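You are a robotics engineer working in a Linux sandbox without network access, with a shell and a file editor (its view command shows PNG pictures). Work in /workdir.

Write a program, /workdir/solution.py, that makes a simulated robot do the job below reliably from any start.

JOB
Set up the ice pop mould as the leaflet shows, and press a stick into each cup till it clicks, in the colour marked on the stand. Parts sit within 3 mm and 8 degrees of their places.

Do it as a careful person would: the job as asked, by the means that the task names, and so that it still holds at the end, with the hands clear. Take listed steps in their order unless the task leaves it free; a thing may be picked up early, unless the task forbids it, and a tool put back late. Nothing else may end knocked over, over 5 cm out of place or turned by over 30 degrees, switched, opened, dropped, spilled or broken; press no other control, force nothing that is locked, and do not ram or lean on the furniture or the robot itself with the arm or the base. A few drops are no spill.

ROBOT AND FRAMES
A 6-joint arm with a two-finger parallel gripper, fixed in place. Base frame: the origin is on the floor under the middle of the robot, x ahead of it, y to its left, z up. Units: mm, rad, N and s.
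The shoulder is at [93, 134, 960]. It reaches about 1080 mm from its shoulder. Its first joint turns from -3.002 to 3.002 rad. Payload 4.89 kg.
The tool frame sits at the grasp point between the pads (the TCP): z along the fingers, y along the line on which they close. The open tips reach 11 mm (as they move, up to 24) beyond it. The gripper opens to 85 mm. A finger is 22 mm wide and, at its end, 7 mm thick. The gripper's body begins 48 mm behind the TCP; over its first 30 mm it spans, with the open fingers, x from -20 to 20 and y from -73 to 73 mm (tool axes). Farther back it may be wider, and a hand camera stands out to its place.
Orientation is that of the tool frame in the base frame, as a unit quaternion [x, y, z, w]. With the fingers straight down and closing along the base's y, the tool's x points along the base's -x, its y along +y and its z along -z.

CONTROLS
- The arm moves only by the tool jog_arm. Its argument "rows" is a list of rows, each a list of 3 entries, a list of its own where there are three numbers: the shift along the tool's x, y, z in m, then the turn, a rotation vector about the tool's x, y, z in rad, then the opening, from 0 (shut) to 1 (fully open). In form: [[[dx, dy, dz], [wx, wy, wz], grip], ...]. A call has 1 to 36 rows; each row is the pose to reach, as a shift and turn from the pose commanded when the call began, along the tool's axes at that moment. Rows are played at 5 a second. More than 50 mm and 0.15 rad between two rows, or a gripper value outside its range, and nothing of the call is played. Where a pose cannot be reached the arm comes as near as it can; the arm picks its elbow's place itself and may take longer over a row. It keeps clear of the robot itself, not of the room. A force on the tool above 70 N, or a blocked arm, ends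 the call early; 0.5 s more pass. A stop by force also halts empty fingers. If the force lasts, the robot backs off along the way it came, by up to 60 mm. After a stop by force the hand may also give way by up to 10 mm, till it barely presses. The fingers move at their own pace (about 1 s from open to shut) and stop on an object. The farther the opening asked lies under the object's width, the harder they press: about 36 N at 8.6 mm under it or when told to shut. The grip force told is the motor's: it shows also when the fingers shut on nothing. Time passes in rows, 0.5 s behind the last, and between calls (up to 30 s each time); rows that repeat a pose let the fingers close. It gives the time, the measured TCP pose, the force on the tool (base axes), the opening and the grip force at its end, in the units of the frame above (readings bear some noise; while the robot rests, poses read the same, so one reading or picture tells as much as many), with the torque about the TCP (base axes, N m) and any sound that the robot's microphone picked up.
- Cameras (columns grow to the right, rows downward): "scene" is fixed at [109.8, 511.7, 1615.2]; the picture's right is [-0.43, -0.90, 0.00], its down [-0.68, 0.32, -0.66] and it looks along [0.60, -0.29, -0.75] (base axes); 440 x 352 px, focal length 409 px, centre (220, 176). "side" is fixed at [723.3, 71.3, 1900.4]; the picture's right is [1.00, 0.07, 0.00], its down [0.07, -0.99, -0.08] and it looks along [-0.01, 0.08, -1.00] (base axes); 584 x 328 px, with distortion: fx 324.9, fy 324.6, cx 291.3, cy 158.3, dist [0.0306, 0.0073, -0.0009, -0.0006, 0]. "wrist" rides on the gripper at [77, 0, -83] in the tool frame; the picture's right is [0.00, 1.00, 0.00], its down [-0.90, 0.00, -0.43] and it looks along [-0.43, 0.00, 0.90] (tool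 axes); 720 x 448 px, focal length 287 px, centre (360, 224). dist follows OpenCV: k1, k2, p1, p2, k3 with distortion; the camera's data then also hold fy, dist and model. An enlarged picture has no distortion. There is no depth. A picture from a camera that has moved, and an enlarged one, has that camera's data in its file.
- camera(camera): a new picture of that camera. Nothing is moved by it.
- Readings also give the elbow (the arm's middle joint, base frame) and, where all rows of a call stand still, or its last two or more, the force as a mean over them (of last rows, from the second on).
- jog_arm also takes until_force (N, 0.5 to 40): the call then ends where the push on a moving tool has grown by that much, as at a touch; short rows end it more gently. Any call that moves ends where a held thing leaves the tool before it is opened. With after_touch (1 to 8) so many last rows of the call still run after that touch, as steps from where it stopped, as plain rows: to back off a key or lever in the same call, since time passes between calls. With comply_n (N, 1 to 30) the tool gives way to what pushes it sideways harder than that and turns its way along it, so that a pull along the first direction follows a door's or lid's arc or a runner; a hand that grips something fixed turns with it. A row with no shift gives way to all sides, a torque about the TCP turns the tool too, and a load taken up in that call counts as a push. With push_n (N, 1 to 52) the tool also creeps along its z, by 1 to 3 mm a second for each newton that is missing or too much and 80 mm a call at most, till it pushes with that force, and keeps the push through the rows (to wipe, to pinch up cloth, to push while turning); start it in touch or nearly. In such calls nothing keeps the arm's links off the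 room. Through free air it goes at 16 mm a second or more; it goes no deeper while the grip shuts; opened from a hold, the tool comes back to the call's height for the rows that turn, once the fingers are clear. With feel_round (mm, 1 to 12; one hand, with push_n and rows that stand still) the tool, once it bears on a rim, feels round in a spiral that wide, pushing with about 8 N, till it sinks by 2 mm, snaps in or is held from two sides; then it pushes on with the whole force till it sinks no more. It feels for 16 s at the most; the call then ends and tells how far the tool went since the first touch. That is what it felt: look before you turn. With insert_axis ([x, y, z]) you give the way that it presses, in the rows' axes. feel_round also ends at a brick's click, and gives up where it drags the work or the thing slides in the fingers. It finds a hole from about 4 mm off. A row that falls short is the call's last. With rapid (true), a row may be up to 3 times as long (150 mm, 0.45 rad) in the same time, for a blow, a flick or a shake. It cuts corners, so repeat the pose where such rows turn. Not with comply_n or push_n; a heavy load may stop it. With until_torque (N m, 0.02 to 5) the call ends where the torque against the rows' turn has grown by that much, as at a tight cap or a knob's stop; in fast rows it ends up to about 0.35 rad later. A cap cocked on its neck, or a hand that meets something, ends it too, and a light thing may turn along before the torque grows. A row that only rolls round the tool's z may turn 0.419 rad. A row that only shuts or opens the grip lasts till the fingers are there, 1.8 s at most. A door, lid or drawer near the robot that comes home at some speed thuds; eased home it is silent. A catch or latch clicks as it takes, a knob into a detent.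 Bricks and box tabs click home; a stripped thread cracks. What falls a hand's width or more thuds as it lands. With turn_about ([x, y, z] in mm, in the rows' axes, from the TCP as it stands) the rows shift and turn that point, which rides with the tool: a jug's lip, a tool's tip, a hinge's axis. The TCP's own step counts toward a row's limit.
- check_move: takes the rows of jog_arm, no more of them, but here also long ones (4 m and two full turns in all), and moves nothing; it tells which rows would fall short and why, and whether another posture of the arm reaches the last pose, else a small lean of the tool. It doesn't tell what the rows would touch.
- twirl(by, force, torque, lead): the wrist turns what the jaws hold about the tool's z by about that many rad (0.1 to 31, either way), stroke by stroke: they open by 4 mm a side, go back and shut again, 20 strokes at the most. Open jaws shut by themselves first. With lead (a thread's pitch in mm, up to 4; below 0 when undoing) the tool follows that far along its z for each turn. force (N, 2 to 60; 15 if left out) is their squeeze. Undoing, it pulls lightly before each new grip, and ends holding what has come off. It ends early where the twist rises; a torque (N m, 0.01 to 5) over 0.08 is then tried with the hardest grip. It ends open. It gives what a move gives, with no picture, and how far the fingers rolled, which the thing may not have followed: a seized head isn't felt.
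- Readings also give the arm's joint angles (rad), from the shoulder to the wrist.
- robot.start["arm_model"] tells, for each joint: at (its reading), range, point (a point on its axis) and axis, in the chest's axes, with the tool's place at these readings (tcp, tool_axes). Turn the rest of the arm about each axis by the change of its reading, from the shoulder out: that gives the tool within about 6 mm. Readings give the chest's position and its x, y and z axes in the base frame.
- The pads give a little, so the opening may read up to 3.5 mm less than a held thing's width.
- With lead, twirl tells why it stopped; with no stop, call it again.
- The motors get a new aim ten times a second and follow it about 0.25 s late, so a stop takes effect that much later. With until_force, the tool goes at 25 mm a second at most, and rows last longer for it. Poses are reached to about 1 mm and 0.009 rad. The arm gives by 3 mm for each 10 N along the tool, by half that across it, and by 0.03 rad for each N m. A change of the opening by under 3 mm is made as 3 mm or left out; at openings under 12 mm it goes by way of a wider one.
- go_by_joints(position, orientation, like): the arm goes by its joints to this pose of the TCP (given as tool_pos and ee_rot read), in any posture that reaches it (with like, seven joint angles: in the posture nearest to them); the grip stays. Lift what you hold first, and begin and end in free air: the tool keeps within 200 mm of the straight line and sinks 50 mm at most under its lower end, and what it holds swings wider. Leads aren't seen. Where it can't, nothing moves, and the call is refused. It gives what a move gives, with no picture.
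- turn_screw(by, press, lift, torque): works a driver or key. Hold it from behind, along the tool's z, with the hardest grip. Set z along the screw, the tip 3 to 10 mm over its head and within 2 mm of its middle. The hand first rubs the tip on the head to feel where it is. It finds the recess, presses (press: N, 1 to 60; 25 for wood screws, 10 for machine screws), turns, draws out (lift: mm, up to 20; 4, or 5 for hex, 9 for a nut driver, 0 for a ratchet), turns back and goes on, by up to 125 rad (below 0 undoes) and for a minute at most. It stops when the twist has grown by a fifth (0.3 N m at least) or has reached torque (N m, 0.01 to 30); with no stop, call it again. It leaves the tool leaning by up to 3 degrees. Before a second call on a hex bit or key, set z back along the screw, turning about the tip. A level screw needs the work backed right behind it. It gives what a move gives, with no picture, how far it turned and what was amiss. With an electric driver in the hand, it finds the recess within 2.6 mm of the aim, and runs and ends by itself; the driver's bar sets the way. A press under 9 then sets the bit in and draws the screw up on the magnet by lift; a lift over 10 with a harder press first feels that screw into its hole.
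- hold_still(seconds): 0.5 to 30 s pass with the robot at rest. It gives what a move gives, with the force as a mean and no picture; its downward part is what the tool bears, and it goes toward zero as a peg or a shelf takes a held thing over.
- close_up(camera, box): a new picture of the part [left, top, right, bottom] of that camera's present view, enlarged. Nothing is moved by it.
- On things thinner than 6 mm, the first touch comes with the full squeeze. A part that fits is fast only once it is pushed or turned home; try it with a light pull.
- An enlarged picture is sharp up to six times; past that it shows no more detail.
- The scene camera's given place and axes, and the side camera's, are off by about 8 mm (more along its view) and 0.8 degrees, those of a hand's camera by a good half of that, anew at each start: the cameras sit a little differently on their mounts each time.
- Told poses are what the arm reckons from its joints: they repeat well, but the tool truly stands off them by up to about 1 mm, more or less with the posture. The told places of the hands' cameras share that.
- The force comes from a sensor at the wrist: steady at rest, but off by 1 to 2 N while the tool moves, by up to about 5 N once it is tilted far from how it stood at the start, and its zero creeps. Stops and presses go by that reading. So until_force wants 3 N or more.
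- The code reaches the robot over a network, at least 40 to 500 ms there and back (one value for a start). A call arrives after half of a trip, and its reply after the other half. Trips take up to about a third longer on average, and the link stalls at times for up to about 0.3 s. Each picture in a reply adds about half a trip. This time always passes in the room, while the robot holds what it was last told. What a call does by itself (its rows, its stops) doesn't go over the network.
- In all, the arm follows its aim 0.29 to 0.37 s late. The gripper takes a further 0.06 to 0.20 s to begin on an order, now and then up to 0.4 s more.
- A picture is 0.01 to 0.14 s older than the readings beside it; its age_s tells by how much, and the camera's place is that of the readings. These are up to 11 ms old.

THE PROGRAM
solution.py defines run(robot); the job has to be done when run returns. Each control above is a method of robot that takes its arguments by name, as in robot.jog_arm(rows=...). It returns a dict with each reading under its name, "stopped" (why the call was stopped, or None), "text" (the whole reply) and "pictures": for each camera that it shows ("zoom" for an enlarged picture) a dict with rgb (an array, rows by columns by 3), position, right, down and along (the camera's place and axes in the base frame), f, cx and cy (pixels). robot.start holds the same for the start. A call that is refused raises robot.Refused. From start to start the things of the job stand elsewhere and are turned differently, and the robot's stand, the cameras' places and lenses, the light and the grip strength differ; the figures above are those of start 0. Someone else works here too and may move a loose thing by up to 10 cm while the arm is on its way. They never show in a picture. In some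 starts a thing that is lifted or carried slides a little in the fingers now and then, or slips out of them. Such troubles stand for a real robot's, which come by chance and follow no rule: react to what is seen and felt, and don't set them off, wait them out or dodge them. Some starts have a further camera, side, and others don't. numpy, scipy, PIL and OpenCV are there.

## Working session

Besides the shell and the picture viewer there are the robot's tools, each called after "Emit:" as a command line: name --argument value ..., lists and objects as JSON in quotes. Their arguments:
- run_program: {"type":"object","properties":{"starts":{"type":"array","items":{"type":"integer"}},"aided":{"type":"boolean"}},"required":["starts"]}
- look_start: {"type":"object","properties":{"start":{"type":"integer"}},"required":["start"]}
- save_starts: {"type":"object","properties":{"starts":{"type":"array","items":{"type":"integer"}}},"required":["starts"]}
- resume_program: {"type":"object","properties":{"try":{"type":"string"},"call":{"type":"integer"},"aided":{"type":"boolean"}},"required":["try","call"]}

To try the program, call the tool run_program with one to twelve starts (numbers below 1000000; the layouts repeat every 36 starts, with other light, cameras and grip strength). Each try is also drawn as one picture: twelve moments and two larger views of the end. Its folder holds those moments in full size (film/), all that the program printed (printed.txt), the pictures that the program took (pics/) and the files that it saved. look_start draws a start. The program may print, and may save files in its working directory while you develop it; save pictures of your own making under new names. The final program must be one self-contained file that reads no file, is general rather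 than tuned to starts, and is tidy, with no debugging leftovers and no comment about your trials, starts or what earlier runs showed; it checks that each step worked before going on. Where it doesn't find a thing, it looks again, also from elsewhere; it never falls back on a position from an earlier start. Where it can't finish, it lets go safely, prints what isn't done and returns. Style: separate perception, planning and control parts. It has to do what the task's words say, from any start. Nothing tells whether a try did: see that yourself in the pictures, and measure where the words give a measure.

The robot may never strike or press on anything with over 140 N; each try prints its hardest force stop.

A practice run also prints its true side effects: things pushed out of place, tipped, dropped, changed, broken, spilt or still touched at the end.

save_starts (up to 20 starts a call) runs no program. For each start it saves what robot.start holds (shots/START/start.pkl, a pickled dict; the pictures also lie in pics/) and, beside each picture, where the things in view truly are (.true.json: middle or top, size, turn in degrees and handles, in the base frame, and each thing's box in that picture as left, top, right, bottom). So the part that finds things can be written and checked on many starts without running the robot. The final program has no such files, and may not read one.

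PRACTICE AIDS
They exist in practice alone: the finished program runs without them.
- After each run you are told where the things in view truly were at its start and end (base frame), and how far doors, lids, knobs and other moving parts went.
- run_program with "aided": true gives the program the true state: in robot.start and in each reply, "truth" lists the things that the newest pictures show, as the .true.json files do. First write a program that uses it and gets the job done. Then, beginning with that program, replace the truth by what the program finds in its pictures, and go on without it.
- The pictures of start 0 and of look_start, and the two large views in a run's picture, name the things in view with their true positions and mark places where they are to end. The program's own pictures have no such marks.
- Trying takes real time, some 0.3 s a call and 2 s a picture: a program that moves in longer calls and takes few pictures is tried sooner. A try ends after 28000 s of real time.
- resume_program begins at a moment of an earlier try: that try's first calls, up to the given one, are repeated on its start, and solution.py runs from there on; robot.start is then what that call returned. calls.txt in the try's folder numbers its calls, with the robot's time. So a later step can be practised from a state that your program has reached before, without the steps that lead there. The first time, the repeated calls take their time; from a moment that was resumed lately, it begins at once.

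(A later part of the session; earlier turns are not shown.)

Emit:
run_program --starts '[136,137,138,139,140,141,142,143,144,145,146,148]'

```text
start 136: the program ran to its end; ended at 968 s after 324 calls; force stops 0; side effects: none; picture: runs/038_start136/film.png
truly, at the start (base frame, mm): blue rail middle [655.0, 322.0, 766.0], turned -45.0 degrees; blue rail middle [973.0, 4.0, 766.0], turned -45.0 degrees; mould cup middle [445.0, 362.0, 781.0], turned 41.0 degrees; mould cup middle [466.0, 291.0, 790.0], turned -147.0 degrees; mould cup middle [834.0, 273.0, 781.0], turned -131.0 degrees; mould cup middle [416.0, 257.0, 781.0], turned 141.0 degrees; mould cup middle [496.0, 400.0, 781.0], turned -160.0 degrees; mould cup middle [867.0, 222.0, 756.0], turned 143.0 degrees; red pop stick middle [900.0, -90.0, 804.0], turned -73.0 degrees; yellow pop stick middle [777.0, -102.0, 760.0], turned 140.0 degrees; green pop stick middle [898.0, -191.0, 763.0], turned -53.0 degrees; red pop stick middle [1020.0, -133.0, 763.0], turned 38.0 degrees; yellow pop stick middle [884.0, -14.0, 804.0], turned -45.0 degrees; green pop stick middle [976.0, -210.0, 763.0], turned 55.0 degrees; mould stand middle [742.0, 92.0, 794.0], turned -45.0 degrees
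truly, at the end (base frame, mm): blue rail middle [764.0, 115.0, 828.0], turned -45.0 degrees; blue rail middle [949.0, 99.0, 764.0], turned 38.0 degrees; mould cup middle [445.0, 362.0, 781.0], turned 41.0 degrees; mould cup middle [725.0, 154.0, 804.0], turned 165.0 degrees; mould cup middle [765.0, 115.0, 804.0], turned -155.0 degrees; mould cup middle [416.0, 257.0, 781.0], turned 141.0 degrees; mould cup middle [804.0, 76.0, 804.0], turned 103.0 degrees; mould cup middle [867.0, 222.0, 756.0], turned 143.0 degrees; red pop stick middle [725.0, 154.0, 834.0], turned -45.0 degrees; yellow pop stick middle [777.0, -102.0, 760.0], turned 139.0 degrees; green pop stick middle [804.0, 76.0, 833.0], turned 135.0 degrees; red pop stick middle [1020.0, -133.0, 763.0], turned 38.0 degrees; yellow pop stick middle [765.0, 114.0, 833.0], turned -44.0 degrees; green pop stick middle [976.0, -210.0, 763.0], turned 55.0 degrees; mould stand middle [742.0, 93.0, 794.0], turned -45.0 degrees; mould board middle [767.0, 117.0, 775.0], turned -45.0 degrees
front rail: the move was cut short
front rail: the rail cannot be put down as it is held
front rail: no way is found to bring a part there
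Not done: front rail, front left cup, front middle cup, front right cup, front left stick, front middle stick, front right stick.

start 137: the program ran to its end; ended at 950 s after 383 calls; force stops 0; side effects: none; picture: runs/038_start137/film.png
truly, at the start (base frame, mm): blue rail middle [619.0, 358.0, 766.0], turned -45.0 degrees; blue rail middle [938.0, 40.0, 766.0], turned -45.0 degrees; mould cup middle [368.0, 279.0, 781.0], turned 49.0 degrees; mould cup middle [416.0, 245.0, 781.0], turned -158.0 degrees; mould cup middle [513.0, 157.0, 781.0], turned 85.0 degrees; mould cup middle [397.0, 368.0, 781.0], turned -120.0 degrees; mould cup middle [493.0, 364.0, 790.0], turned 50.0 degrees; mould cup middle [839.0, 157.0, 790.0], turned -125.0 degrees; red pop stick middle [956.0, 128.0, 762.0], turned 129.0 degrees; yellow pop stick middle [675.0, -17.0, 763.0], turned -159.0 degrees; green pop stick middle [877.0, -165.0, 763.0], turned 128.0 degrees; red pop stick middle [750.0, -115.0, 763.0], turned 146.0 degrees; yellow pop stick middle [826.0, -5.0, 799.0], turned -74.0 degrees; green pop stick middle [1008.0, -104.0, 763.0], turned 26.0 degrees; folded orange t-shirt middle [216.0, 587.0, 771.0], turned -44.0 degrees; folded orange t-shirt middle [213.0, 588.0, 750.0], turned -46.0 degrees
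truly, at the end (base frame, mm): blue rail middle [729.0, 150.0, 828.0], turned -45.0 degrees; blue rail middle [684.0, 105.0, 828.0], turned -45.0 degrees; mould cup middle [722.0, 66.0, 804.0], turned -60.0 degrees; mould cup middle [645.0, 144.0, 804.0], turned -147.0 degrees; mould cup middle [689.0, 190.0, 804.0], turned 135.0 degrees; mould cup middle [684.0, 104.0, 804.0], turned -138.0 degrees; mould cup middle [768.0, 110.0, 804.0], turned -26.0 degrees; mould cup middle [729.0, 150.0, 804.0], turned -141.0 degrees; red pop stick middle [645.0, 143.0, 833.0], turned -44.0 degrees; yellow pop stick middle [684.0, 104.0, 833.0], turned -45.0 degrees; green pop stick middle [767.0, 110.0, 833.0], turned 134.0 degrees; red pop stick middle [690.0, 189.0, 834.0], turned -45.0 degrees; yellow pop stick middle [730.0, 149.0, 833.0], turned -45.0 degrees; green pop stick middle [722.0, 65.0, 833.0], turned 135.0 degrees; mould stand middle [707.0, 127.0, 794.0], turned -45.0 degrees; mould board middle [732.0, 152.0, 775.0], turned -45.0 degrees
The mould is set up.

start 138: the program ran to its end; ended at 1072 s after 380 calls; force stops 0; side effects: none; picture: runs/038_start138/film.png
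truly, at the start (base frame, mm): blue rail middle [619.0, 358.0, 766.0], turned -45.0 degrees; blue rail middle [938.0, 40.0, 766.0], turned -45.0 degrees; mould cup middle [428.0, 391.0, 781.0], turned -65.0 degrees; mould cup middle [479.0, 269.0, 790.0], turned 161.0 degrees; mould cup middle [752.0, 330.0, 781.0], turned -118.0 degrees; mould cup middle [388.0, 288.0, 756.0], turned -31.0 degrees; mould cup middle [479.0, 434.0, 781.0], turned 117.0 degrees; mould cup middle [817.0, 184.0, 790.0], turned -132.0 degrees; red pop stick middle [1035.0, 58.0, 763.0], turned 174.0 degrees; yellow pop stick middle [745.0, -85.0, 763.0], turned 94.0 degrees; green pop stick middle [869.0, -47.0, 799.0], turned 31.0 degrees; red pop stick middle [842.0, -211.0, 763.0], turned -140.0 degrees; yellow pop stick middle [849.0, 21.0, 804.0], turned -45.0 degrees; green pop stick middle [957.0, -153.0, 763.0], turned 16.0 degrees; mould stand middle [707.0, 127.0, 794.0], turned -45.0 degrees; mould board middle [732.0, 152.0, 775.0], turned -45.0 degrees
truly, at the end (base frame, mm): blue rail middle [730.0, 150.0, 828.0], turned -45.0 degrees; blue rail middle [685.0, 105.0, 828.0], turned 135.0 degrees; mould cup middle [686.0, 105.0, 804.0], turned -71.0 degrees; mould cup middle [646.0, 145.0, 804.0], turned 59.0 degrees; mould cup middle [690.0, 190.0, 804.0], turned -141.0 degrees; mould cup middle [726.0, 66.0, 804.0], turned -77.0 degrees; mould cup middle [770.0, 112.0, 804.0], turned 108.0 degrees; mould cup middle [730.0, 151.0, 804.0], turned -123.0 degrees; red pop stick middle [645.0, 145.0, 833.0], turned 135.0 degrees; yellow pop stick middle [686.0, 104.0, 834.0], turned -45.0 degrees; green pop stick middle [770.0, 112.0, 834.0], turned -45.0 degrees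; red pop stick middle [690.0, 190.0, 834.0], turned 135.0 degrees; yellow pop stick middle [731.0, 150.0, 834.0], turned -45.0 degrees; green pop stick middle [726.0, 65.0, 833.0], turned -45.0 degrees; mould stand middle [707.0, 127.0, 794.0], turned -45.0 degrees; orange t-shirt middle [486.0, 671.0, 777.0], its own corners (two of the hem, then the upper outer ends) [[430.0, 616.0, 742.0], [474.0, 675.0, 741.0], [587.0, 640.0, 741.0], [390.0, 692.0, 741.0]], the middle of its top edge [555.0, 721.0, 745.0], 19% lying open
The mould is set up.

start 139: the program ran to its end; ended at 1048 s after 429 calls; force stops 0; side effects: none; picture: runs/038_start139/film.png
truly, at the start (base frame, mm): blue rail middle [655.0, 252.0, 766.0], turned -45.0 degrees; blue rail middle [973.0, -66.0, 766.0], turned -45.0 degrees; mould cup middle [403.0, 190.0, 781.0], turned -137.0 degrees; mould cup middle [436.0, 135.0, 781.0], turned -51.0 degrees; mould cup middle [762.0, 247.0, 781.0], turned -5.0 degrees; mould cup middle [414.0, 265.0, 781.0], turned -70.0 degrees; mould cup middle [522.0, 335.0, 781.0], turned 122.0 degrees; mould cup middle [520.0, 57.0, 781.0], turned 84.0 degrees; red pop stick middle [808.0, -248.0, 763.0], turned 38.0 degrees; yellow pop stick middle [740.0, -130.0, 763.0], turned -38.0 degrees; green pop stick middle [954.0, -205.0, 799.0], turned -44.0 degrees; red pop stick middle [902.0, -152.0, 799.0], turned -143.0 degrees; yellow pop stick middle [660.0, -47.0, 763.0], turned -43.0 degrees; green pop stick middle [941.0, 83.0, 763.0], turned 104.0 degrees; mould stand middle [742.0, 21.0, 794.0], turned -45.0 degrees
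truly, at the end (base frame, mm): blue rail middle [766.0, 44.0, 828.0], turned -45.0 degrees; blue rail middle [721.0, -1.0, 828.0], turned 135.0 degrees; mould cup middle [759.0, -41.0, 804.0], turned 160.0 degrees; mould cup middle [805.0, 4.0, 804.0], turned -36.0 degrees; mould cup middle [728.0, 83.0, 804.0], turned -23.0 degrees; mould cup middle [722.0, -1.0, 804.0], turned -141.0 degrees; mould cup middle [682.0, 38.0, 804.0], turned 12.0 degrees; mould cup middle [767.0, 44.0, 804.0], turned 78.0 degrees; red pop stick middle [682.0, 39.0, 833.0], turned 135.0 degrees; yellow pop stick middle [722.0, -2.0, 834.0], turned -45.0 degrees; green pop stick middle [806.0, 3.0, 833.0], turned -45.0 degrees; red pop stick middle [729.0, 83.0, 833.0], turned -46.0 degrees; yellow pop stick middle [768.0, 44.0, 834.0], turned 134.0 degrees; green pop stick middle [761.0, -41.0, 834.0], turned 135.0 degrees; mould board middle [768.0, 46.0, 775.0], turned -45.0 degrees; mould stand middle [743.0, 21.0, 794.0], turned -45.0 degrees
The mould is set up.

start 140: the program ran to its end; ended at 1143 s after 400 calls; force stops 0; side effects: none; picture: runs/038_start140/film.png
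truly, at the start (base frame, mm): blue rail middle [725.0, 393.0, 766.0], turned -45.0 degrees; blue rail middle [1044.0, 75.0, 766.0], turned -45.0 degrees; mould cup middle [562.0, 482.0, 781.0], turned 177.0 degrees; mould cup middle [500.0, 306.0, 781.0], turned 45.0 degrees; mould cup middle [680.0, 320.0, 790.0], turned -58.0 degrees; mould cup middle [587.0, 248.0, 781.0], turned -58.0 degrees; mould cup middle [469.0, 371.0, 781.0], turned -177.0 degrees; mould cup middle [780.0, 448.0, 781.0], turned -97.0 degrees; red pop stick middle [1072.0, 167.0, 763.0], turned 30.0 degrees; yellow pop stick middle [826.0, -24.0, 763.0], turned 161.0 degrees; green pop stick middle [937.0, -119.0, 763.0], turned 92.0 degrees; red pop stick middle [1009.0, -131.0, 763.0], turned -153.0 degrees; yellow pop stick middle [955.0, 57.0, 804.0], turned -45.0 degrees; green pop stick middle [870.0, -84.0, 763.0], turned 145.0 degrees
truly, at the end (base frame, mm): blue rail middle [836.0, 186.0, 828.0], turned -45.0 degrees; blue rail middle [791.0, 141.0, 828.0], turned 135.0 degrees; mould cup middle [791.0, 142.0, 804.0], turned 166.0 degrees; mould cup middle [876.0, 148.0, 804.0], turned 92.0 degrees; mould cup middle [796.0, 226.0, 804.0], turned -54.0 degrees; mould cup middle [835.0, 186.0, 804.0], turned -33.0 degrees; mould cup middle [750.0, 180.0, 804.0], turned 64.0 degrees; mould cup middle [830.0, 103.0, 804.0], turned -98.0 degrees; red pop stick middle [749.0, 181.0, 833.0], turned 135.0 degrees; yellow pop stick middle [791.0, 142.0, 834.0], turned -45.0 degrees; green pop stick middle [830.0, 103.0, 833.0], turned -45.0 degrees; red pop stick middle [795.0, 227.0, 834.0], turned 133.0 degrees; yellow pop stick middle [836.0, 186.0, 834.0], turned -46.0 degrees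; green pop stick middle [876.0, 148.0, 834.0], turned -45.0 degrees
The mould is set up.

start 141: the program ran to its end; ended at 1170 s after 467 calls; force stops 0; side effects: none; picture: runs/038_start141/film.png
truly, at the start (base frame, mm): blue rail middle [690.0, 429.0, 766.0], turned -45.0 degrees; blue rail middle [1008.0, 110.0, 766.0], turned -45.0 degrees; mould cup middle [515.0, 310.0, 781.0], turned 45.0 degrees; mould cup middle [443.0, 371.0, 781.0], turned -55.0 degrees; mould cup middle [889.0, 342.0, 781.0], turned -47.0 degrees; mould cup middle [531.0, 524.0, 781.0], turned -134.0 degrees; mould cup middle [506.0, 462.0, 781.0], turned 168.0 degrees; mould cup middle [859.0, 286.0, 790.0], turned -140.0 degrees; red pop stick middle [862.0, -102.0, 763.0], turned -176.0 degrees; yellow pop stick middle [818.0, -9.0, 763.0], turned 95.0 degrees; green pop stick middle [893.0, -72.0, 763.0], turned -104.0 degrees; red pop stick middle [1082.0, 105.0, 763.0], turned -44.0 degrees; yellow pop stick middle [750.0, 47.0, 763.0], turned 81.0 degrees; green pop stick middle [974.0, -139.0, 763.0], turned -111.0 degrees; mould stand middle [778.0, 198.0, 794.0], turned -45.0 degrees; mould board middle [803.0, 223.0, 775.0], turned -45.0 degrees
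truly, at the end (base frame, mm): blue rail middle [801.0, 221.0, 828.0], turned -45.0 degrees; blue rail middle [756.0, 176.0, 828.0], turned -45.0 degrees; mould cup middle [802.0, 221.0, 804.0], turned -97.0 degrees; mould cup middle [841.0, 181.0, 804.0], turned -147.0 degrees; mould cup middle [795.0, 137.0, 804.0], turned -88.0 degrees; mould cup middle [756.0, 176.0, 804.0], turned 92.0 degrees; mould cup middle [716.0, 216.0, 804.0], turned 133.0 degrees; mould cup middle [762.0, 260.0, 804.0], turned -123.0 degrees; red pop stick middle [761.0, 260.0, 833.0], turned 135.0 degrees; yellow pop stick middle [756.0, 176.0, 833.0], turned 135.0 degrees; green pop stick middle [795.0, 136.0, 834.0], turned -45.0 degrees; red pop stick middle [717.0, 215.0, 833.0], turned -46.0 degrees; yellow pop stick middle [801.0, 221.0, 833.0], turned 135.0 degrees; green pop stick middle [841.0, 181.0, 834.0], turned 135.0 degrees
The mould is set up.

start 142: the program ran to its end; ended at 862 s after 363 calls; force stops 0; side effects: none; picture: runs/038_start142/film.png
truly, at the start (base frame, mm): blue rail middle [690.0, 358.0, 766.0], turned -45.0 degrees; blue rail middle [1008.0, 40.0, 766.0], turned -45.0 degrees; mould cup middle [505.0, 429.0, 781.0], turned 164.0 degrees; mould cup middle [608.0, 289.0, 790.0], turned -133.0 degrees; mould cup middle [559.0, 173.0, 781.0], turned -145.0 degrees; mould cup middle [544.0, 341.0, 790.0], turned 67.0 degrees; mould cup middle [454.0, 265.0, 781.0], turned -55.0 degrees; mould cup middle [830.0, 243.0, 790.0], turned 23.0 degrees; red pop stick middle [965.0, -25.0, 804.0], turned -45.0 degrees; yellow pop stick middle [844.0, -90.0, 763.0], turned -92.0 degrees; green pop stick middle [972.0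, -184.0, 763.0], turned 10.0 degrees; red pop stick middle [985.0, -94.0, 799.0], turned 80.0 degrees; yellow pop stick middle [883.0, 8.0, 799.0], turned -79.0 degrees; green pop stick middle [904.0, -149.0, 763.0], turned -85.0 degrees; mould stand middle [778.0, 127.0, 794.0], turned -45.0 degrees
truly, at the end (base frame, mm): blue rail middle [801.0, 150.0, 828.0], turned -45.0 degrees; blue rail middle [754.0, 105.0, 828.0], turned -45.0 degrees; mould cup middle [755.0, 105.0, 804.0], turned 166.0 degrees; mould cup middle [800.0, 151.0, 804.0], turned -135.0 degrees; mould cup middle [714.0, 145.0, 804.0], turned -145.0 degrees; mould cup middle [840.0, 111.0, 804.0], turned -31.0 degrees; mould cup middle [794.0, 66.0, 804.0], turned 177.0 degrees; mould cup middle [762.0, 190.0, 804.0], turned 13.0 degrees; red pop stick middle [762.0, 190.0, 833.0], turned -45.0 degrees; yellow pop stick middle [756.0, 105.0, 834.0], turned -44.0 degrees; green pop stick middle [794.0, 67.0, 834.0], turned 135.0 degrees; red pop stick middle [714.0, 144.0, 834.0], turned 136.0 degrees; yellow pop stick middle [801.0, 151.0, 834.0], turned -45.0 degrees; green pop stick middle [839.0, 112.0, 834.0], turned 135.0 degrees; mould stand middle [778.0, 127.0, 794.0], turned -45.0 degrees
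The mould is set up.

start 143: the program ran to its end; ended at 1779 s after 645 calls; force stops 0; side effects: none; picture: runs/038_start143/film.png
truly, at the start (base frame, mm): blue rail middle [690.0, 429.0, 766.0], turned -45.0 degrees; blue rail middle [1008.0, 111.0, 766.0], turned -45.0 degrees; mould cup middle [547.0, 377.0, 790.0], turned 80.0 degrees; mould cup middle [467.0, 431.0, 781.0], turned -54.0 degrees; mould cup middle [921.0, 311.0, 781.0], turned 162.0 degrees; mould cup middle [450.0, 358.0, 781.0], turned -157.0 degrees; mould cup middle [600.0, 433.0, 790.0], turned -122.0 degrees; mould cup middle [549.0, 224.0, 781.0], turned -46.0 degrees; red pop stick middle [1029.0, 201.0, 763.0], turned -43.0 degrees; yellow pop stick middle [814.0, -6.0, 763.0], turned 1.0 degrees; green pop stick middle [937.0, -106.0, 763.0], turned 12.0 degrees; red pop stick middle [1005.0, -54.0, 773.0], turned -46.0 degrees; yellow pop stick middle [711.0, 101.0, 763.0], turned -88.0 degrees; green pop stick middle [886.0, -76.0, 763.0], turned 45.0 degrees
truly, at the end (base frame, mm): blue rail middle [801.0, 222.0, 828.0], turned -45.0 degrees; blue rail middle [756.0, 177.0, 828.0], turned -45.0 degrees; mould cup middle [802.0, 222.0, 804.0], turned 141.0 degrees; mould cup middle [756.0, 176.0, 804.0], turned -87.0 degrees; mould cup middle [795.0, 138.0, 804.0], turned 45.0 degrees; mould cup middle [717.0, 216.0, 804.0], turned -178.0 degrees; mould cup middle [841.0, 182.0, 804.0], turned 145.0 degrees; mould cup middle [762.0, 260.0, 804.0], turned -67.0 degrees; red pop stick middle [761.0, 261.0, 833.0], turned 136.0 degrees; yellow pop stick middle [756.0, 177.0, 834.0], turned 135.0 degrees; green pop stick middle [796.0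, 138.0, 834.0], turned -45.0 degrees; red pop stick middle [717.0, 216.0, 834.0], turned 135.0 degrees; yellow pop stick middle [803.0, 221.0, 833.0], turned -45.0 degrees; green pop stick middle [841.0, 182.0, 834.0], turned 135.0 degrees; mould board middle [803.0, 225.0, 775.0], turned -45.0 degrees; mould stand middle [778.0, 200.0, 794.0], turned -45.0 degrees
front left cup: the move was cut short
front left stick: the move was cut short
front middle stick: the move was cut short
front right stick: the move was cut short
The mould is set up.

start 144: the program ran to its end; ended at 1275 s after 416 calls; force stops 0; side effects: none; picture: runs/038_start144/film.png
truly, at the start (base frame, mm): blue rail middle [655.0, 464.0, 766.0], turned -45.0 degrees; blue rail middle [973.0, 146.0, 766.0], turned -45.0 degrees; mould cup middle [529.0, 569.0, 781.0], turned -155.0 degrees; mould cup middle [440.0, 391.0, 781.0], turned -31.0 degrees; mould cup middle [542.0, 260.0, 781.0], turned 57.0 degrees; mould cup middle [514.0, 332.0, 781.0], turned 67.0 degrees; mould cup middle [563.0, 405.0, 790.0], turned 180.0 degrees; mould cup middle [629.0, 195.0, 781.0], turned 18.0 degrees; red pop stick middle [1008.0, -37.0, 758.0], turned 29.0 degrees; yellow pop stick middle [785.0, 22.0, 763.0], turned -101.0 degrees; green pop stick middle [955.0, 13.0, 802.0], turned -128.0 degrees; red pop stick middle [969.0, -91.0, 763.0], turned -71.0 degrees; yellow pop stick middle [884.0, 127.0, 804.0], turned -45.0 degrees; green pop stick middle [898.0, 64.0, 799.0], turned 147.0 degrees; mould stand middle [742.0, 233.0, 794.0], turned -45.0 degrees
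truly, at the end (base frame, mm): blue rail middle [765.0, 255.0, 828.0], turned -45.0 degrees; blue rail middle [720.0, 211.0, 828.0], turned 135.0 degrees; mould cup middle [760.0, 171.0, 804.0], turned 148.0 degrees; mould cup middle [681.0, 250.0, 804.0], turned -32.0 degrees; mould cup middle [720.0, 210.0, 804.0], turned 32.0 degrees; mould cup middle [804.0, 216.0, 804.0], turned 92.0 degrees; mould cup middle [765.0, 256.0, 804.0], turned 178.0 degrees; mould cup middle [725.0, 295.0, 804.0], turned -5.0 degrees; red pop stick middle [680.0, 251.0, 834.0], turned 135.0 degrees; yellow pop stick middle [720.0, 210.0, 834.0], turned -45.0 degrees; green pop stick middle [760.0, 171.0, 833.0], turned -45.0 degrees; red pop stick middle [725.0, 295.0, 834.0], turned -45.0 degrees; yellow pop stick middle [766.0, 256.0, 834.0], turned -45.0 degrees; green pop stick middle [804.0, 217.0, 835.0], turned 135.0 degrees; mould board middle [767.0, 258.0, 775.0], turned -45.0 degrees; mould stand middle [742.0, 233.0, 794.0], turned -45.0 degrees
front right cup: the move was cut short
back left stick: the move was cut short
The mould is set up.

start 145: the program ran to its end; ended at 1003 s after 378 calls; force stops 0; side effects: none; picture: runs/038_start145/film.png
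truly, at the start (base frame, mm): blue rail middle [655.0, 393.0, 766.0], turned -45.0 degrees; blue rail middle [973.0, 75.0, 766.0], turned -45.0 degrees; mould cup middle [511.0, 315.0, 790.0], turned -99.0 degrees; mould cup middle [482.0, 228.0, 781.0], turned 173.0 degrees; mould cup middle [850.0, 217.0, 790.0], turned -9.0 degrees; mould cup middle [478.0, 407.0, 781.0], turned -141.0 degrees; mould cup middle [600.0, 336.0, 790.0], turned -166.0 degrees; mould cup middle [772.0, 277.0, 790.0], turned 118.0 degrees; red pop stick middle [949.0, 198.0, 763.0], turned 7.0 degrees; yellow pop stick middle [737.0, -7.0, 762.0], turned -133.0 degrees; green pop stick middle [893.0, -132.0, 763.0], turned 144.0 degrees; red pop stick middle [960.0, -70.0, 799.0], turned -100.0 degrees; yellow pop stick middle [783.0, -60.0, 763.0], turned -103.0 degrees; green pop stick middle [1038.0, 127.0, 764.0], turned 0.0 degrees; mould stand middle [742.0, 163.0, 794.0], turned -45.0 degrees; mould board middle [767.0, 188.0, 775.0], turned -45.0 degrees
truly, at the end (base frame, mm): blue rail middle [765.0, 185.0, 828.0], turned -45.0 degrees; blue rail middle [720.0, 140.0, 828.0], turned 135.0 degrees; mould cup middle [679.0, 180.0, 804.0], turned -105.0 degrees; mould cup middle [759.0, 100.0, 804.0], turned 151.0 degrees; mould cup middle [804.0, 145.0, 804.0], turned 46.0 degrees; mould cup middle [719.0, 140.0, 804.0], turned -145.0 degrees; mould cup middle [765.0, 184.0, 804.0], turned -164.0 degrees; mould cup middle [726.0, 225.0, 804.0], turned 116.0 degrees; red pop stick middle [679.0, 180.0, 835.0], turned 135.0 degrees; yellow pop stick middle [719.0, 141.0, 834.0], turned -45.0 degrees; green pop stick middle [805.0, 144.0, 834.0], turned -45.0 degrees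; red pop stick middle [726.0, 224.0, 834.0], turned -44.0 degrees; yellow pop stick middle [764.0, 185.0, 833.0], turned 135.0 degrees; green pop stick middle [759.0, 100.0, 834.0], turned 135.0 degrees; mould stand middle [742.0, 163.0, 794.0], turned -45.0 degrees
The mould is set up.

start 146: the program ran to its end; ended at 1026 s after 436 calls; force stops 0; side effects: none; picture: runs/038_start146/film.png
truly, at the start (base frame, mm): blue rail middle [725.0, 323.0, 766.0], turned -45.0 degrees; blue rail middle [1044.0, 4.0, 766.0], turned -45.0 degrees; mould cup middle [538.0, 358.0, 756.0], turned -126.0 degrees; mould cup middle [489.0, 303.0, 781.0], turned -40.0 degrees; mould cup middle [694.0, 62.0, 781.0], turned -129.0 degrees; mould cup middle [562.0, 197.0, 781.0], turned -152.0 degrees; mould cup middle [661.0, 279.0, 790.0], turned -45.0 degrees; mould cup middle [892.0, 257.0, 781.0], turned 26.0 degrees; red pop stick middle [1017.0, -235.0, 763.0], turned 171.0 degrees; yellow pop stick middle [740.0, -4.0, 763.0], turned 104.0 degrees; green pop stick middle [1122.0, 52.0, 763.0], turned -2.0 degrees; red pop stick middle [1076.0, -159.0, 763.0], turned 54.0 degrees; yellow pop stick middle [955.0, -14.0, 804.0], turned -45.0 degrees; green pop stick middle [953.0, -162.0, 763.0], turned 145.0 degrees
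truly, at the end (base frame, mm): blue rail middle [835.0, 115.0, 828.0], turned -45.0 degrees; blue rail middle [790.0, 69.0, 828.0], turned -45.0 degrees; mould cup middle [829.0, 28.0, 804.0], turned 35.0 degrees; mould cup middle [750.0, 108.0, 804.0], turned -124.0 degrees; mould cup middle [796.0, 154.0, 804.0], turned -149.0 degrees; mould cup middle [874.0, 75.0, 804.0], turned -128.0 degrees; mould cup middle [835.0, 114.0, 804.0], turned -47.0 degrees; mould cup middle [789.0, 69.0, 804.0], turned 76.0 degrees; red pop stick middle [795.0, 154.0, 833.0], turned 135.0 degrees; yellow pop stick middle [789.0, 69.0, 834.0], turned -45.0 degrees; green pop stick middle [874.0, 74.0, 834.0], turned -45.0 degrees; red pop stick middle [750.0, 108.0, 834.0], turned 136.0 degrees; yellow pop stick middle [836.0, 113.0, 834.0], turned -46.0 degrees; green pop stick middle [829.0, 29.0, 834.0], turned 135.0 degrees; folded orange t-shirt middle [322.0, 552.0, 771.0], turned -44.0 degrees; folded orange t-shirt middle [319.0, 553.0, 750.0], turned -46.0 degrees
The mould is set up.

start 148: the program ran to its end; ended at 920 s after 381 calls; force stops 0; side effects: none; picture: runs/038_start148/film.png
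truly, at the start (base frame, mm): blue rail middle [584.0, 393.0, 766.0], turned -45.0 degrees; blue rail middle [902.0, 75.0, 766.0], turned -45.0 degrees; mould cup middle [520.0, 376.0, 790.0], turned -124.0 degrees; mould cup middle [412.0, 460.0, 781.0], turned 6.0 degrees; mould cup middle [520.0, 132.0, 781.0], turned -64.0 degrees; mould cup middle [383.0, 276.0, 781.0], turned -52.0 degrees; mould cup middle [327.0, 340.0, 781.0], turned 171.0 degrees; mould cup middle [558.0, 270.0, 790.0], turned -55.0 degrees; red pop stick middle [859.0, 11.0, 804.0], turned -45.0 degrees; yellow pop stick middle [719.0, -29.0, 763.0], turned 118.0 degrees; green pop stick middle [967.0, -75.0, 763.0], turned -103.0 degrees; red pop stick middle [916.0, -216.0, 763.0], turned 82.0 degrees; yellow pop stick middle [632.0, 24.0, 763.0], turned -11.0 degrees; green pop stick middle [777.0, -126.0, 763.0], turned 135.0 degrees; mould stand middle [672.0, 163.0, 794.0], turned -45.0 degrees; mould board middle [696.0, 188.0, 775.0], turned -45.0 degrees
truly, at the end (base frame, mm): blue rail middle [694.0, 185.0, 828.0], turned -45.0 degrees; blue rail middle [649.0, 140.0, 828.0], turned -45.0 degrees; mould cup middle [695.0, 185.0, 804.0], turned -133.0 degrees; mould cup middle [689.0, 101.0, 804.0], turned 44.0 degrees; mould cup middle [734.0, 145.0, 804.0], turned -176.0 degrees; mould cup middle [649.0, 140.0, 804.0], turned -106.0 degrees; mould cup middle [609.0, 179.0, 804.0], turned 61.0 degrees; mould cup middle [654.0, 224.0, 804.0], turned -56.0 degrees; red pop stick middle [654.0, 224.0, 834.0], turned -44.0 degrees; yellow pop stick middle [650.0, 139.0, 834.0], turned -45.0 degrees; green pop stick middle [734.0, 145.0, 834.0], turned 136.0 degrees;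 red pop stick middle [609.0, 179.0, 833.0], turned 135.0 degrees; yellow pop stick middle [694.0, 185.0, 834.0], turned -45.0 degrees; green pop stick middle [689.0, 100.0, 834.0], turned -45.0 degrees; mould stand middle [672.0, 163.0, 794.0], turned -45.0 degrees; mould board middle [697.0, 188.0, 775.0], turned -45.0 degrees
The mould is set up.
```

```bash
cd /workdir; ls runs/038_start136 runs/038_start136/film; cat runs/038_start136/printed.txt; ls runs/038_start136/pics | head -80 | tr '\n' ' '; cat cl.py; sed -n 40,135p runs/038_start136/calls.txt | tr '\n' ';'
```

```text
runs/038_start136:
calls.txt
film
film.png
pics
printed.txt
solution.py

runs/038_start136/film:
00_0s.png
01_33s.png
02_69s.png
03_122s.png
04_158s.png
05_208s.png
06_290s.png
07_368s.png
08_482s.png
09_598s.png
10_793s.png
11_968s.png
front rail: the move was cut short
front rail: the rail cannot be put down as it is held
front rail: no way is found to bring a part there
Not done: front rail, front left cup, front middle cup, front right cup, front left stick, front middle stick, front right stick.
000_scene.json 000_scene.png 000_side.json 000_side.png 000_wrist.json 000_wrist.png 003_wrist.json 003_wrist.png 005_wrist.json 005_wrist.png 008_wrist.json 008_wrist.png 010_wrist.json 010_wrist.png 014_wrist.json 014_wrist.png 017_wrist.json 017_wrist.png 020_wrist.json 020_wrist.png 022_wrist.json 022_wrist.png 025_wrist.json 025_wrist.png 028_wrist.json 028_wrist.png 031_wrist.json 031_wrist.png 034_wrist.json 034_wrist.png 038_wrist.json 038_wrist.png 045_wrist.json 045_wrist.png 048_wrist.json 048_wrist.png 054_wrist.json 054_wrist.png 059_wrist.json 059_wrist.png 065_wrist.json 065_wrist.png 070_wrist.json 070_wrist.png 073_wrist.json 073_wrist.png 077_wrist.json 077_wrist.png 079_wrist.json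 079_wrist.png 082_wrist.json 082_wrist.png 084_wrist.json 084_wrist.png 086_wrist.json 086_wrist.png 089_wrist.json 089_wrist.png 091_wrist.json 091_wrist.png 094_wrist.json 094_wrist.png 098_wrist.json 098_wrist.png 104_wrist.json 104_wrist.png 112_wrist.json 112_wrist.png 116_wrist.json 116_wrist.png 118_wrist.json 118_wrist.png 120_wrist.json 120_wrist.png 123_wrist.json 123_wrist.png 125_wrist.json 125_wrist.png 127_wrist.json 127_wrist.png # rebuild the program's knowledge from the pictures of a clean run
exec(open('/workdir/rl.py').read())
import json
def pics(run):
    calls=[int(l.split()[0]) for l in open(f'/workdir/runs/{run}/calls.txt') if l.split()[-1]=='camera']
    files=sorted(glob.glob(f'/workdir/runs/{run}/pics/*_wrist.png'))[1:]
    assert len(calls)==len(files),(len(calls),len(files))
    out={}
    for n,f in zip(calls,files):
        p=json.load(open(f[:-4]+'.json')); p['rgb']=cv2.imread(f)[...,::-1].copy(); out[n]=p
    return out
def rebuilt(run,like,first=(7,24)):
    P=pics(run); job=job_at(like,min(rec(like)['states'])); job.arm.lens.mount=job.arm.lens.mount.copy()
    return job,P
40 133.0 s camera;41 134.9 s jog_arm;42 139.6 s jog_arm;43 142.8 s jog_arm;44 143.1 s camera;45 144.7 s jog_arm;46 147.6 s jog_arm;47 149.6 s jog_arm;48 152.6 s jog_arm;49 152.9 s camera;50 158.2 s jog_arm;51 159.7 s jog_arm;52 166.4 s jog_arm;53 166.8 s camera;54 170.3 s jog_arm;55 170.6 s camera;56 179.1 s jog_arm;57 181.2 s jog_arm;58 181.5 s camera;59 184.7 s jog_arm;60 185.0 s camera;61 192.0 s jog_arm;62 192.4 s camera;63 195.8 s jog_arm;64 196.1 s camera;65 199.8 s jog_arm;66 200.1 s camera;67 207.8 s jog_arm;68 208.2 s camera;69 213.1 s jog_arm;70 213.4 s camera;71 221.9 s jog_arm;72 222.3 s camera;73 240.5 s jog_arm;74 246.5 s jog_arm;75 246.8 s camera;76 248.3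 s jog_arm;77 251.2 s jog_arm;78 253.6 s jog_arm;79 256.6 s jog_arm;80 257.0 s camera;81 263.7 s jog_arm;82 266.8 s jog_arm;83 268.8 s jog_arm;84 272.2 s jog_arm;85 274.6 s jog_arm;86 280.9 s jog_arm;87 281.2 s camera;88 289.6 s jog_arm;89 291.8 s jog_arm;90 292.1 s camera;91 295.3 s jog_arm;92 295.6 s camera;93 301.4 s jog_arm;94 301.7 s camera;95 305.5 s jog_arm;96 305.8 s camera;97 309.5 s jog_arm;98 309.8 s camera;99 317.5 s jog_arm;100 317.9 s camera;101 323.2 s jog_arm;102 323.5 s camera;103 328.4 s jog_arm;104 328.8 s camera;105 349.7 s jog_arm;106 350.0 s camera;107 353.6 s jog_arm;108 353.9 s camera;109 362.4 s jog_arm;110 364.6 s jog_arm;111 364.9 s camera;112 368.1 s jog_arm;113 368.4 s camera;114 375.4 s jog_arm;115 375.8 s camera;116 379.4 s jog_arm;117 379.7 s camera;118 383.4 s jog_arm;119 383.8 s camera;120 392.3 s jog_arm;121 393.9 s jog_arm;122 394.2 s camera;123 399.4 s jog_arm;124 399.7 s camera;125 404.6 s jog_arm;126 404.9 s camera;127 429.6 s jog_arm;128 430.9 s jog_arm;129 431.3 s camera;130 435.0 s jog_arm;131 435.4 s camera;132 443.9 s jog_arm;133 446.1 s jog_arm;134 446.5 s camera;135 449.6 s jog_arm;
```

View /workdir/runs/038_start136/film.png

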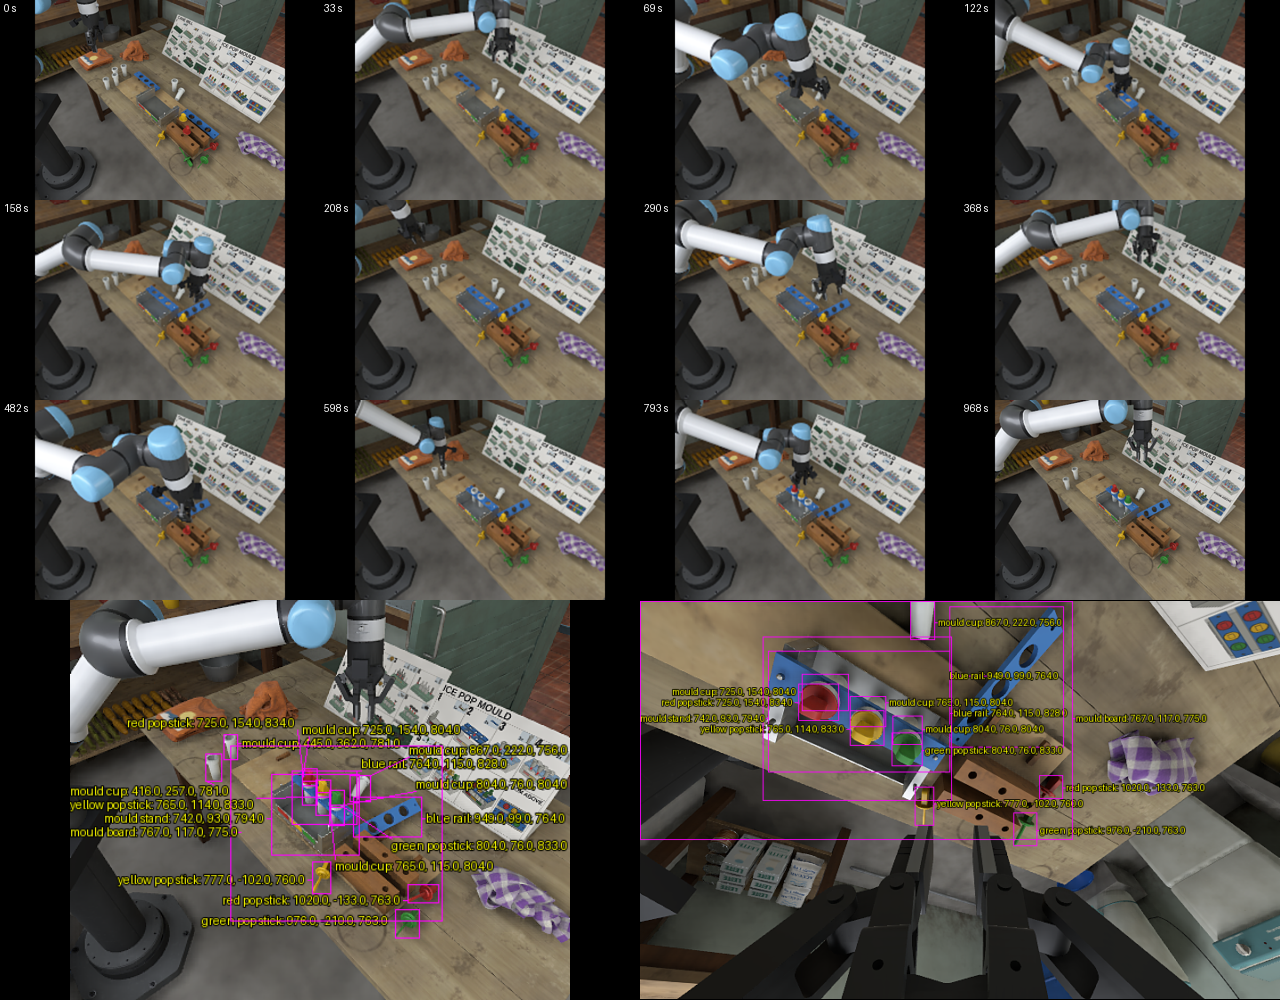

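Emit:
save_starts --starts '[136]'

```text
shots/136: start.pkl, pics/000_scene.true.json, pics/000_wrist.true.json, pics/000_side.true.json
```

```bash
cd /workdir; cat src/f_space.py; sed -n 1,45p runs/038_start136/calls.txt | tr '\n' ';'
```

```text
# ======================================================================================
# Planning: where the arm can go
# ======================================================================================

class Kinematics:
    """The six-joint arm, solved in closed form for the elbow-up posture."""

    def __init__(self, start):
        model = start["arm_model"]
        points = np.array(model["point"]) + start["chest position"]
        axes = np.array(model["axis"])
        tcp = np.array(model["tcp"]) + start["chest position"]
        self.origin = points[0]
        self.upper = np.linalg.norm(np.cross(points[3] - points[1], axes[1]))
        self.fore = np.linalg.norm(np.cross(points[4] - points[3], axes[1]))
        self.side = (points[5] - points[0]) @ axes[1]
        self.wrist = abs((points[6] - points[5]) @ axes[5])
        self.hand = (tcp - points[5]) @ axes[6]
        self.limits = np.delete(np.array(model["range"]), 2, axis=0)

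    def _directions(self, first):
        zero = np.zeros_like(first)
        return (np.stack([np.cos(first), np.sin(first), zero], -1),
                np.stack([-np.sin(first), np.cos(first), zero], -1))

    def forward(self, joints):
        """Tool poses in the base frame, and the places of the arm's joints."""
        q = np.atleast_2d(joints)
        out, across = self._directions(q[:, 0])
        sin, cos = (lambda a: np.sin(a)[:, None]), (lambda a: np.cos(a)[:, None])
        fore_angle = q[:, 1] + q[:, 2]
        pitch = fore_angle - q[:, 3]
        elbow = self.origin + self.upper * (sin(q[:, 1]) * out + cos(q[:, 1]) * Z)
        wrist = elbow + self.fore * (sin(fore_angle) * out + cos(fore_angle) * Z)
        link = cos(pitch) * out - sin(pitch) * Z
        z = (-cos(pitch) * Z - sin(pitch) * out) * sin(q[:, 4]) + across * cos(q[:, 4])
        x = -link * cos(q[:, 5]) - np.cross(z, link) * sin(q[:, 5])
        knuckle = wrist + self.side * across
        centre = knuckle + self.wrist * link
        poses = np.tile(np.eye(4), (len(q), 1, 1))
        poses[:, :3] = np.stack([x, np.cross(z, x), z, centre + self.hand * z], -1)
        return poses, (elbow, wrist, knuckle, centre)

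    def inverse(self, poses):
        """Joint angles for tool poses in the base frame; NaN where out of reach."""
        poses = np.reshape(poses, (-1, 4, 4))
        x, z = poses[:, :3, 0], poses[:, :3, 2]
        centre = poses[:, :3, 3] - self.hand * z - self.origin
        dot = lambda a, b: np.sum(a * b, -1)
        with np.errstate(invalid="ignore", divide="ignore"):
            first = (np.arctan2(centre[:, 1], centre[:, 0])
                     - np.arcsin(self.side / np.hypot(centre[:, 0], centre[:, 1])))
            out, across = self._directions(first)
            fifth = np.arccos(np.clip(dot(z, across), -1, 1))
            pitch = np.arctan2(-dot(z, out), -z[:, 2])
            link = np.cos(pitch)[:, None] * out - np.sin(pitch)[:, None] * Z
            sixth = np.arctan2(-dot(x, np.cross(z, link)), -dot(x, link))
            wrist = centre - self.wrist * link
            ahead, up = dot(wrist, out), wrist[:, 2]
            elbow = np.arccos((ahead ** 2 + up ** 2 - self.upper ** 2 - self.fore ** 2)
                              / (2 * self.upper * self.fore))
            second = np.arctan2(ahead, up) - np.arctan2(self.fore * np.sin(elbow),
                                                        self.upper + self.fore * np.cos(elbow))
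        return np.stack([first, second, elbow, second + elbow - pitch, fifth, sixth], -1)


JOINT_MARGINS = np.array([0.1, 0.1, 0.14, 0.08, 0.1, 0.07])
WRIST_MARGIN = 0.3      # keeps the fifth joint off its singular position
BODY_RADIUS = 165.0     # the wrist has to stay this far from the first joint's axis
FAR = 40.0              # gaps are not measured beyond this
ROOM = 20.0             # is kept round the hand as it travels
TRAVEL_STEP, CARRY_STEP = 40.0, 30.0    # the way for one row, empty and with a part


class Space:
    """What the arm can reach and what it would touch. Poses are in the board's frame."""

    def __init__(self, start):
        self.kinematics = Kinematics(start)
        self.frame = np.eye(4)

    @property
    def shoulder(self):
        return apply(invert(self.frame), self.kinematics.origin)

    def joints(self, tools):
        return self.kinematics.inverse(self.frame @ np.asarray(tools))

    def tools(self, joints):
        return invert(self.frame) @ self.kinematics.forward(joints)[0]

    def allowed(self, joints, share=1.0):
        """Whether postures keep that share of the margins to the arm's limits and to the robot's body."""
        arm = self.kinematics
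        low, high = arm.limits.T
        inside = (joints > low + share * JOINT_MARGINS) & (joints < high - share * JOINT_MARGINS)
        ahead = arm.upper * np.sin(joints[..., 1]) + arm.fore * np.sin(joints[..., 1] + joints[..., 2])
        return inside.all(-1) & (np.sin(joints[..., 4]) > share * WRIST_MARGIN) & (ahead > BODY_RADIUS + 25 * share)

    def _balls(self, joints, opening, load):
        """Centres and radii of balls round hand, load and arm, and the hand's gap to the forearm."""
        tools, places = self.kinematics.forward(joints)
        elbow, wrist, knuckle, centre = places
        pads, rest = hand_balls(float(opening))
        hand = np.vstack([pads, rest + (0, 0, 0, 2.0)] + ([] if load is None else [load]))
        centres, radii = [apply(tools, hand[:, :3])], [hand[:, 3]]
        across, link, z = unit(knuckle - wrist), unit(centre - knuckle), tools[:, :3, 2]
        for a, b, count, radius in ((elbow, elbow + 140 * across, 3, 68), (elbow, wrist, 11, 48),
                                    (wrist - 25 * across, knuckle, 6, 55), (knuckle - 25 * link, centre, 5, 55),
                                    (centre - 25 * z, centre, 2, 55), (centre, centre + 90 * z, 4, 46)):
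            centres.append(np.linspace(a, b, count, axis=1))
            radii.append(np.full(count, radius))
        big = hand[:, 3] > 9
        apart = np.linalg.norm(centres[0][:, big, None] - centres[2][:, None], axis=-1).min(-1)
        own_gap = (apart - hand[big, 3]).min(-1) - 60
        return apply(invert(self.frame), np.concatenate(centres, 1)), np.concatenate(radii), own_gap

    def gaps(self, joints, opening, bodies, load=None):
        """For each posture, the least gap to the table, to the arm itself and to each body."""
        openings = np.broadcast_to(np.round(opening), len(joints))
        result = np.empty((len(joints), 2 + len(bodies)))
        for value in np.unique(openings):
            centres, radii, own_gap = self._balls(joints[openings == value], value, load)
            result[openings == value] = np.column_stack([(centres[..., 2] - radii).min(1), own_gap,
                                                         ball_gaps(centres, radii, bodies)])
        return result.clip(max=FAR)

    def along(self, first, last, straight):
        """Closely spaced postures between two others, with the TCP on a line or left to swing."""
        ends = self.tools([first, last])
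        count = int(max(distance(*ends) / 8, np.abs(last - first).max() / 0.04)) + 2
        joints = np.linspace(first, last, count)
        if straight:
            tools = self.tools(joints)
            tools[:, :3, 3] = line(ends[0, :3, 3], ends[1, :3, 3], count)
            joints = self.joints(tools)
            if not self.allowed(joints[1:-1], 0.5).all() or np.abs(np.diff(joints, axis=0)).max() > 0.2:
                return None
        return joints

    def raised(self, tool, height):
        """The posture with the tool at least this high, drawn toward the robot if need be."""
        if tool[2, 3] >= height:
            return self.joints(tool)[0]
        inward = unit((self.shoulder - tool[:3, 3]) * (1, 1, 0))
        tools = [pose((height - tool[2, 3]) * Z + pull * inward) @ tool for pull in range(0, 240, 15)]
        joints = self.joints(tools)
        joints = joints[self.allowed(joints) & (abs(joints[:, 5] - self.joints(tool)[0, 5]) < 1)]
        return joints[0] if len(joints) else None

    def route(self, start, goal, opening, bodies, load=None, tight=None):
        """The lowest clear path from one tool pose to another, or None. An empty hand travels high.
        Less room is enough near the tight poses; unless others are given, these are the path's ends."""
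        ends, tight = self.joints([start, goal]), np.array(tight or [start, goal])
        if not np.isfinite(ends).all():
            return None
        at_hand = (self.gaps(self.joints(tight), opening, bodies, load) - 1.5).clip(max=3)
        heights = (0, 110, 140, 170, 200, 228, 260, 330, 420)[2 * (load is None and distance(start, goal) > 100):]
        for straight, height in sorted(itertools.product((True, False), heights),
                                       key=lambda option: option[1] + 120 * (not option[0])):
            stops = [ends[0], self.raised(start, height), self.raised(goal, height), ends[1]]
            if any(stop is None for stop in stops):
                continue
            legs = [self.along(a, b, straight) for a, b in zip(stops, stops[1:])]
            if any(leg is None for leg in legs):
                continue
            joints = np.vstack(legs)
            tools = self.tools(joints)
            aside = np.linalg.norm(tools[:, None, :2, 3] - tight[:, :2, 3], axis=-1)
            needed = (at_hand + 0.25 * aside[..., None]).min(1).clip(max=ROOM)
            if (self.gaps(joints, opening, bodies, load) >= needed).all():
                return tools
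        return None

    def carrying_route(self, start, goal, opening, bodies, load, front):
        """Of the direct route and those by way of the middle of the table, the one that best keeps
        a held part low and away from the table's edge, or None."""
        paths = [self.route(start, goal, opening, bodies, load)]
        xs = () if alike(start, goal, 60, 0.5) else (start[0, 3], (start[0, 3] + goal[0, 3]) / 2)
        heights = np.arange(min(start[2, 3], goal[2, 3], 200), 260, 15)
        for x, y, like in itertools.product(xs, (40, 130), (start, goal)):
            vias = np.array([pose((x, y, z), like[:3, :3]) for z in heights])
            vias = vias[self.allowed(self.joints(vias))]
            for via in vias[self.gaps(self.joints(vias), opening, bodies, load).min(1) > ROOM + 3][:1]:
                legs = [self.route(a, b, opening, bodies, load, [start, goal]) for a, b in ((start, via), (via, goal))]
                paths.append(None if any(leg is None for leg in legs) else np.concatenate(legs))
        return min((path for path in paths if path is not None), default=None,
                   key=lambda path: fall_risk(path, load, front))


def paced(tools, step, angle=0.13):
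    """Poses along a path, one for each row, starting and ending softly."""
    steps = np.array([step_between(a, b) for a, b in zip(tools, tools[1:])])
    effort = np.maximum(np.linalg.norm(steps[:, :3], axis=1) / step, np.linalg.norm(steps[:, 3:], axis=1) / angle)
    progress = np.r_[0, np.cumsum(effort + 1e-9)]
    count = int(np.ceil(progress[-1]))
    speeds = np.r_[1 / 3, 2 / 3, np.ones(count - 2), 2 / 3, 1 / 3] if count > 2 else np.ones(count)
    places = np.interp(np.cumsum(speeds) / speeds.sum() * progress[-1], progress, np.arange(len(tools)))
    index = np.minimum(places.astype(int), len(steps) - 1)
    return [tools[i] @ nudge(steps[i] * (place - i)) for i, place in zip(index, places)]


def fall_risk(path, load, front):
    """Grows with the time that a held part spends near the table's edge or high over it, and with the path's length."""
    places = apply(np.array(paced(path, CARRY_STEP)), load[:, :3])
    return np.sum(np.exp(-edge_distance(places, front).min(1) / (20 + 0.25 * places[..., 2].min(1))) + 0.03)


def ball_gaps(centres, radii, bodies):
    """The least gap between each set of balls and each body, up to FAR."""
    result = np.full((len(centres), len(bodies)), FAR)
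    top = max((apply(body.pose, body.shape.corners)[:, 2].max() for body in bodies), default=0)
    sets, balls = np.nonzero(centres[..., 2] - radii < top + FAR)
    points, sizes = centres[sets, balls], radii[balls]

    def box_gap(places, low, high):
        return np.linalg.norm(np.maximum(np.maximum(low - places, places - high), 0), axis=1)

    for column, body in enumerate(bodies):
        corners = apply(body.pose, body.shape.corners)
        near = np.flatnonzero(box_gap(points, corners.min(0), corners.max(0)) - sizes < FAR)
        local = apply(invert(body.pose), points[near])
        for solid in body.shape.solids:
            gap = box_gap(local, solid.low, solid.high) - sizes[near]
            close = gap < FAR / 2
            gap[close] = np.maximum(solid.gap(local[close]) - sizes[near][close],
                                    np.where(gap[close] > -sizes[near][close], gap[close], -np.inf))
            np.minimum.at(result[:, column], sets[near], gap)
    return result


def aimed(eye, target, roll):
    """The tool pose whose camera, at the eye, sees the target a little above the fingers."""
    camera = pose(eye, axes_from(np.subtract(target, eye), np.cross(-Z, heading(roll))))
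    return camera @ turn(-0.2 * X) @ invert(CAMERA_IN_TOOL)


def overview_poses(space, eye, target, roll):
    """Reachable tool poses near a wanted view, the nearest first."""
    inward = unit((space.shoulder - eye) * (1, 1, 0))
    tools = np.array([aimed(eye + pull * inward, target, roll + rad(extra))
                      for pull in range(0, 400, 20) for extra in (0, 15, -15, 30, -30)])
    return tools[space.allowed(space.joints(tools), 2.0)]


def in_sight(tools, places):
    """For each tool pose, which places its camera sees well, clear of the fingers."""
    local = np.array([apply(invert(tool @ CAMERA_IN_TOOL), places) for tool in tools])
    across, down = np.moveaxis(local[..., :2] / local[..., 2:].clip(min=1), -1, 0)
    return (np.abs(across) < 1.1) & (-0.65 < down) & (down < 0.15) & (np.linalg.norm(local, axis=-1) < 650)


def further_overviews(space, places, taken):
    """Reachable tool poses that see places which the poses taken so far see too seldom, the best first."""
    eyes = grid((-480, 481), (-180, 181), (420, 421), step=120.0).reshape(-1, 3)
    tools = np.array([aimed(eye, (eye[0] + aside, 30, 0), roll)
                      for eye in eyes for aside in (-150, 0, 150) for roll in rad(np.arange(0, 360, 30))])
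    tools = tools[space.allowed(space.joints(tools), 2.0)]
    lacking = np.maximum(3 - in_sight(taken, places).sum(0), 0) ** 2
    gains = in_sight(tools, places) @ lacking
    for tool in taken:
        gains[np.linalg.norm(tools[:, :3, 3] - tool[:3, 3], axis=1) < 100] = 0
    return tools[np.argsort(-gains)[:np.count_nonzero(gains)]]


1 7.1 s jog_arm;2 7.4 s camera;3 10.4 s jog_arm;4 10.7 s camera;5 14.4 s jog_arm;6 14.8 s camera;7 18.4 s jog_arm;8 18.7 s camera;9 27.1 s jog_arm;10 29.2 s jog_arm;11 29.6 s camera;12 32.8 s jog_arm;13 33.1 s camera;14 39.7 s jog_arm;15 40.0 s camera;16 43.4 s jog_arm;17 43.7 s camera;18 47.4 s jog_arm;19 47.7 s camera;20 55.4 s jog_arm;21 55.8 s camera;22 62.5 s jog_arm;23 62.8 s camera;24 68.9 s jog_arm;25 69.4 s camera;26 101.8 s jog_arm;27 107.0 s jog_arm;28 107.3 s camera;29 108.7 s jog_arm;30 111.6 s jog_arm;31 113.8 s jog_arm;32 116.9 s jog_arm;33 117.2 s camera;34 122.2 s jog_arm;35 122.6 s camera;36 124.2 s jog_arm;37 127.3 s jog_arm;38 129.3 s jog_arm;39 132.7 s jog_arm;40 133.0 s camera;41 134.9 s jog_arm;42 139.6 s jog_arm;43 142.8 s jog_arm;44 143.1 s camera;45 144.7 s jog_arm;
```

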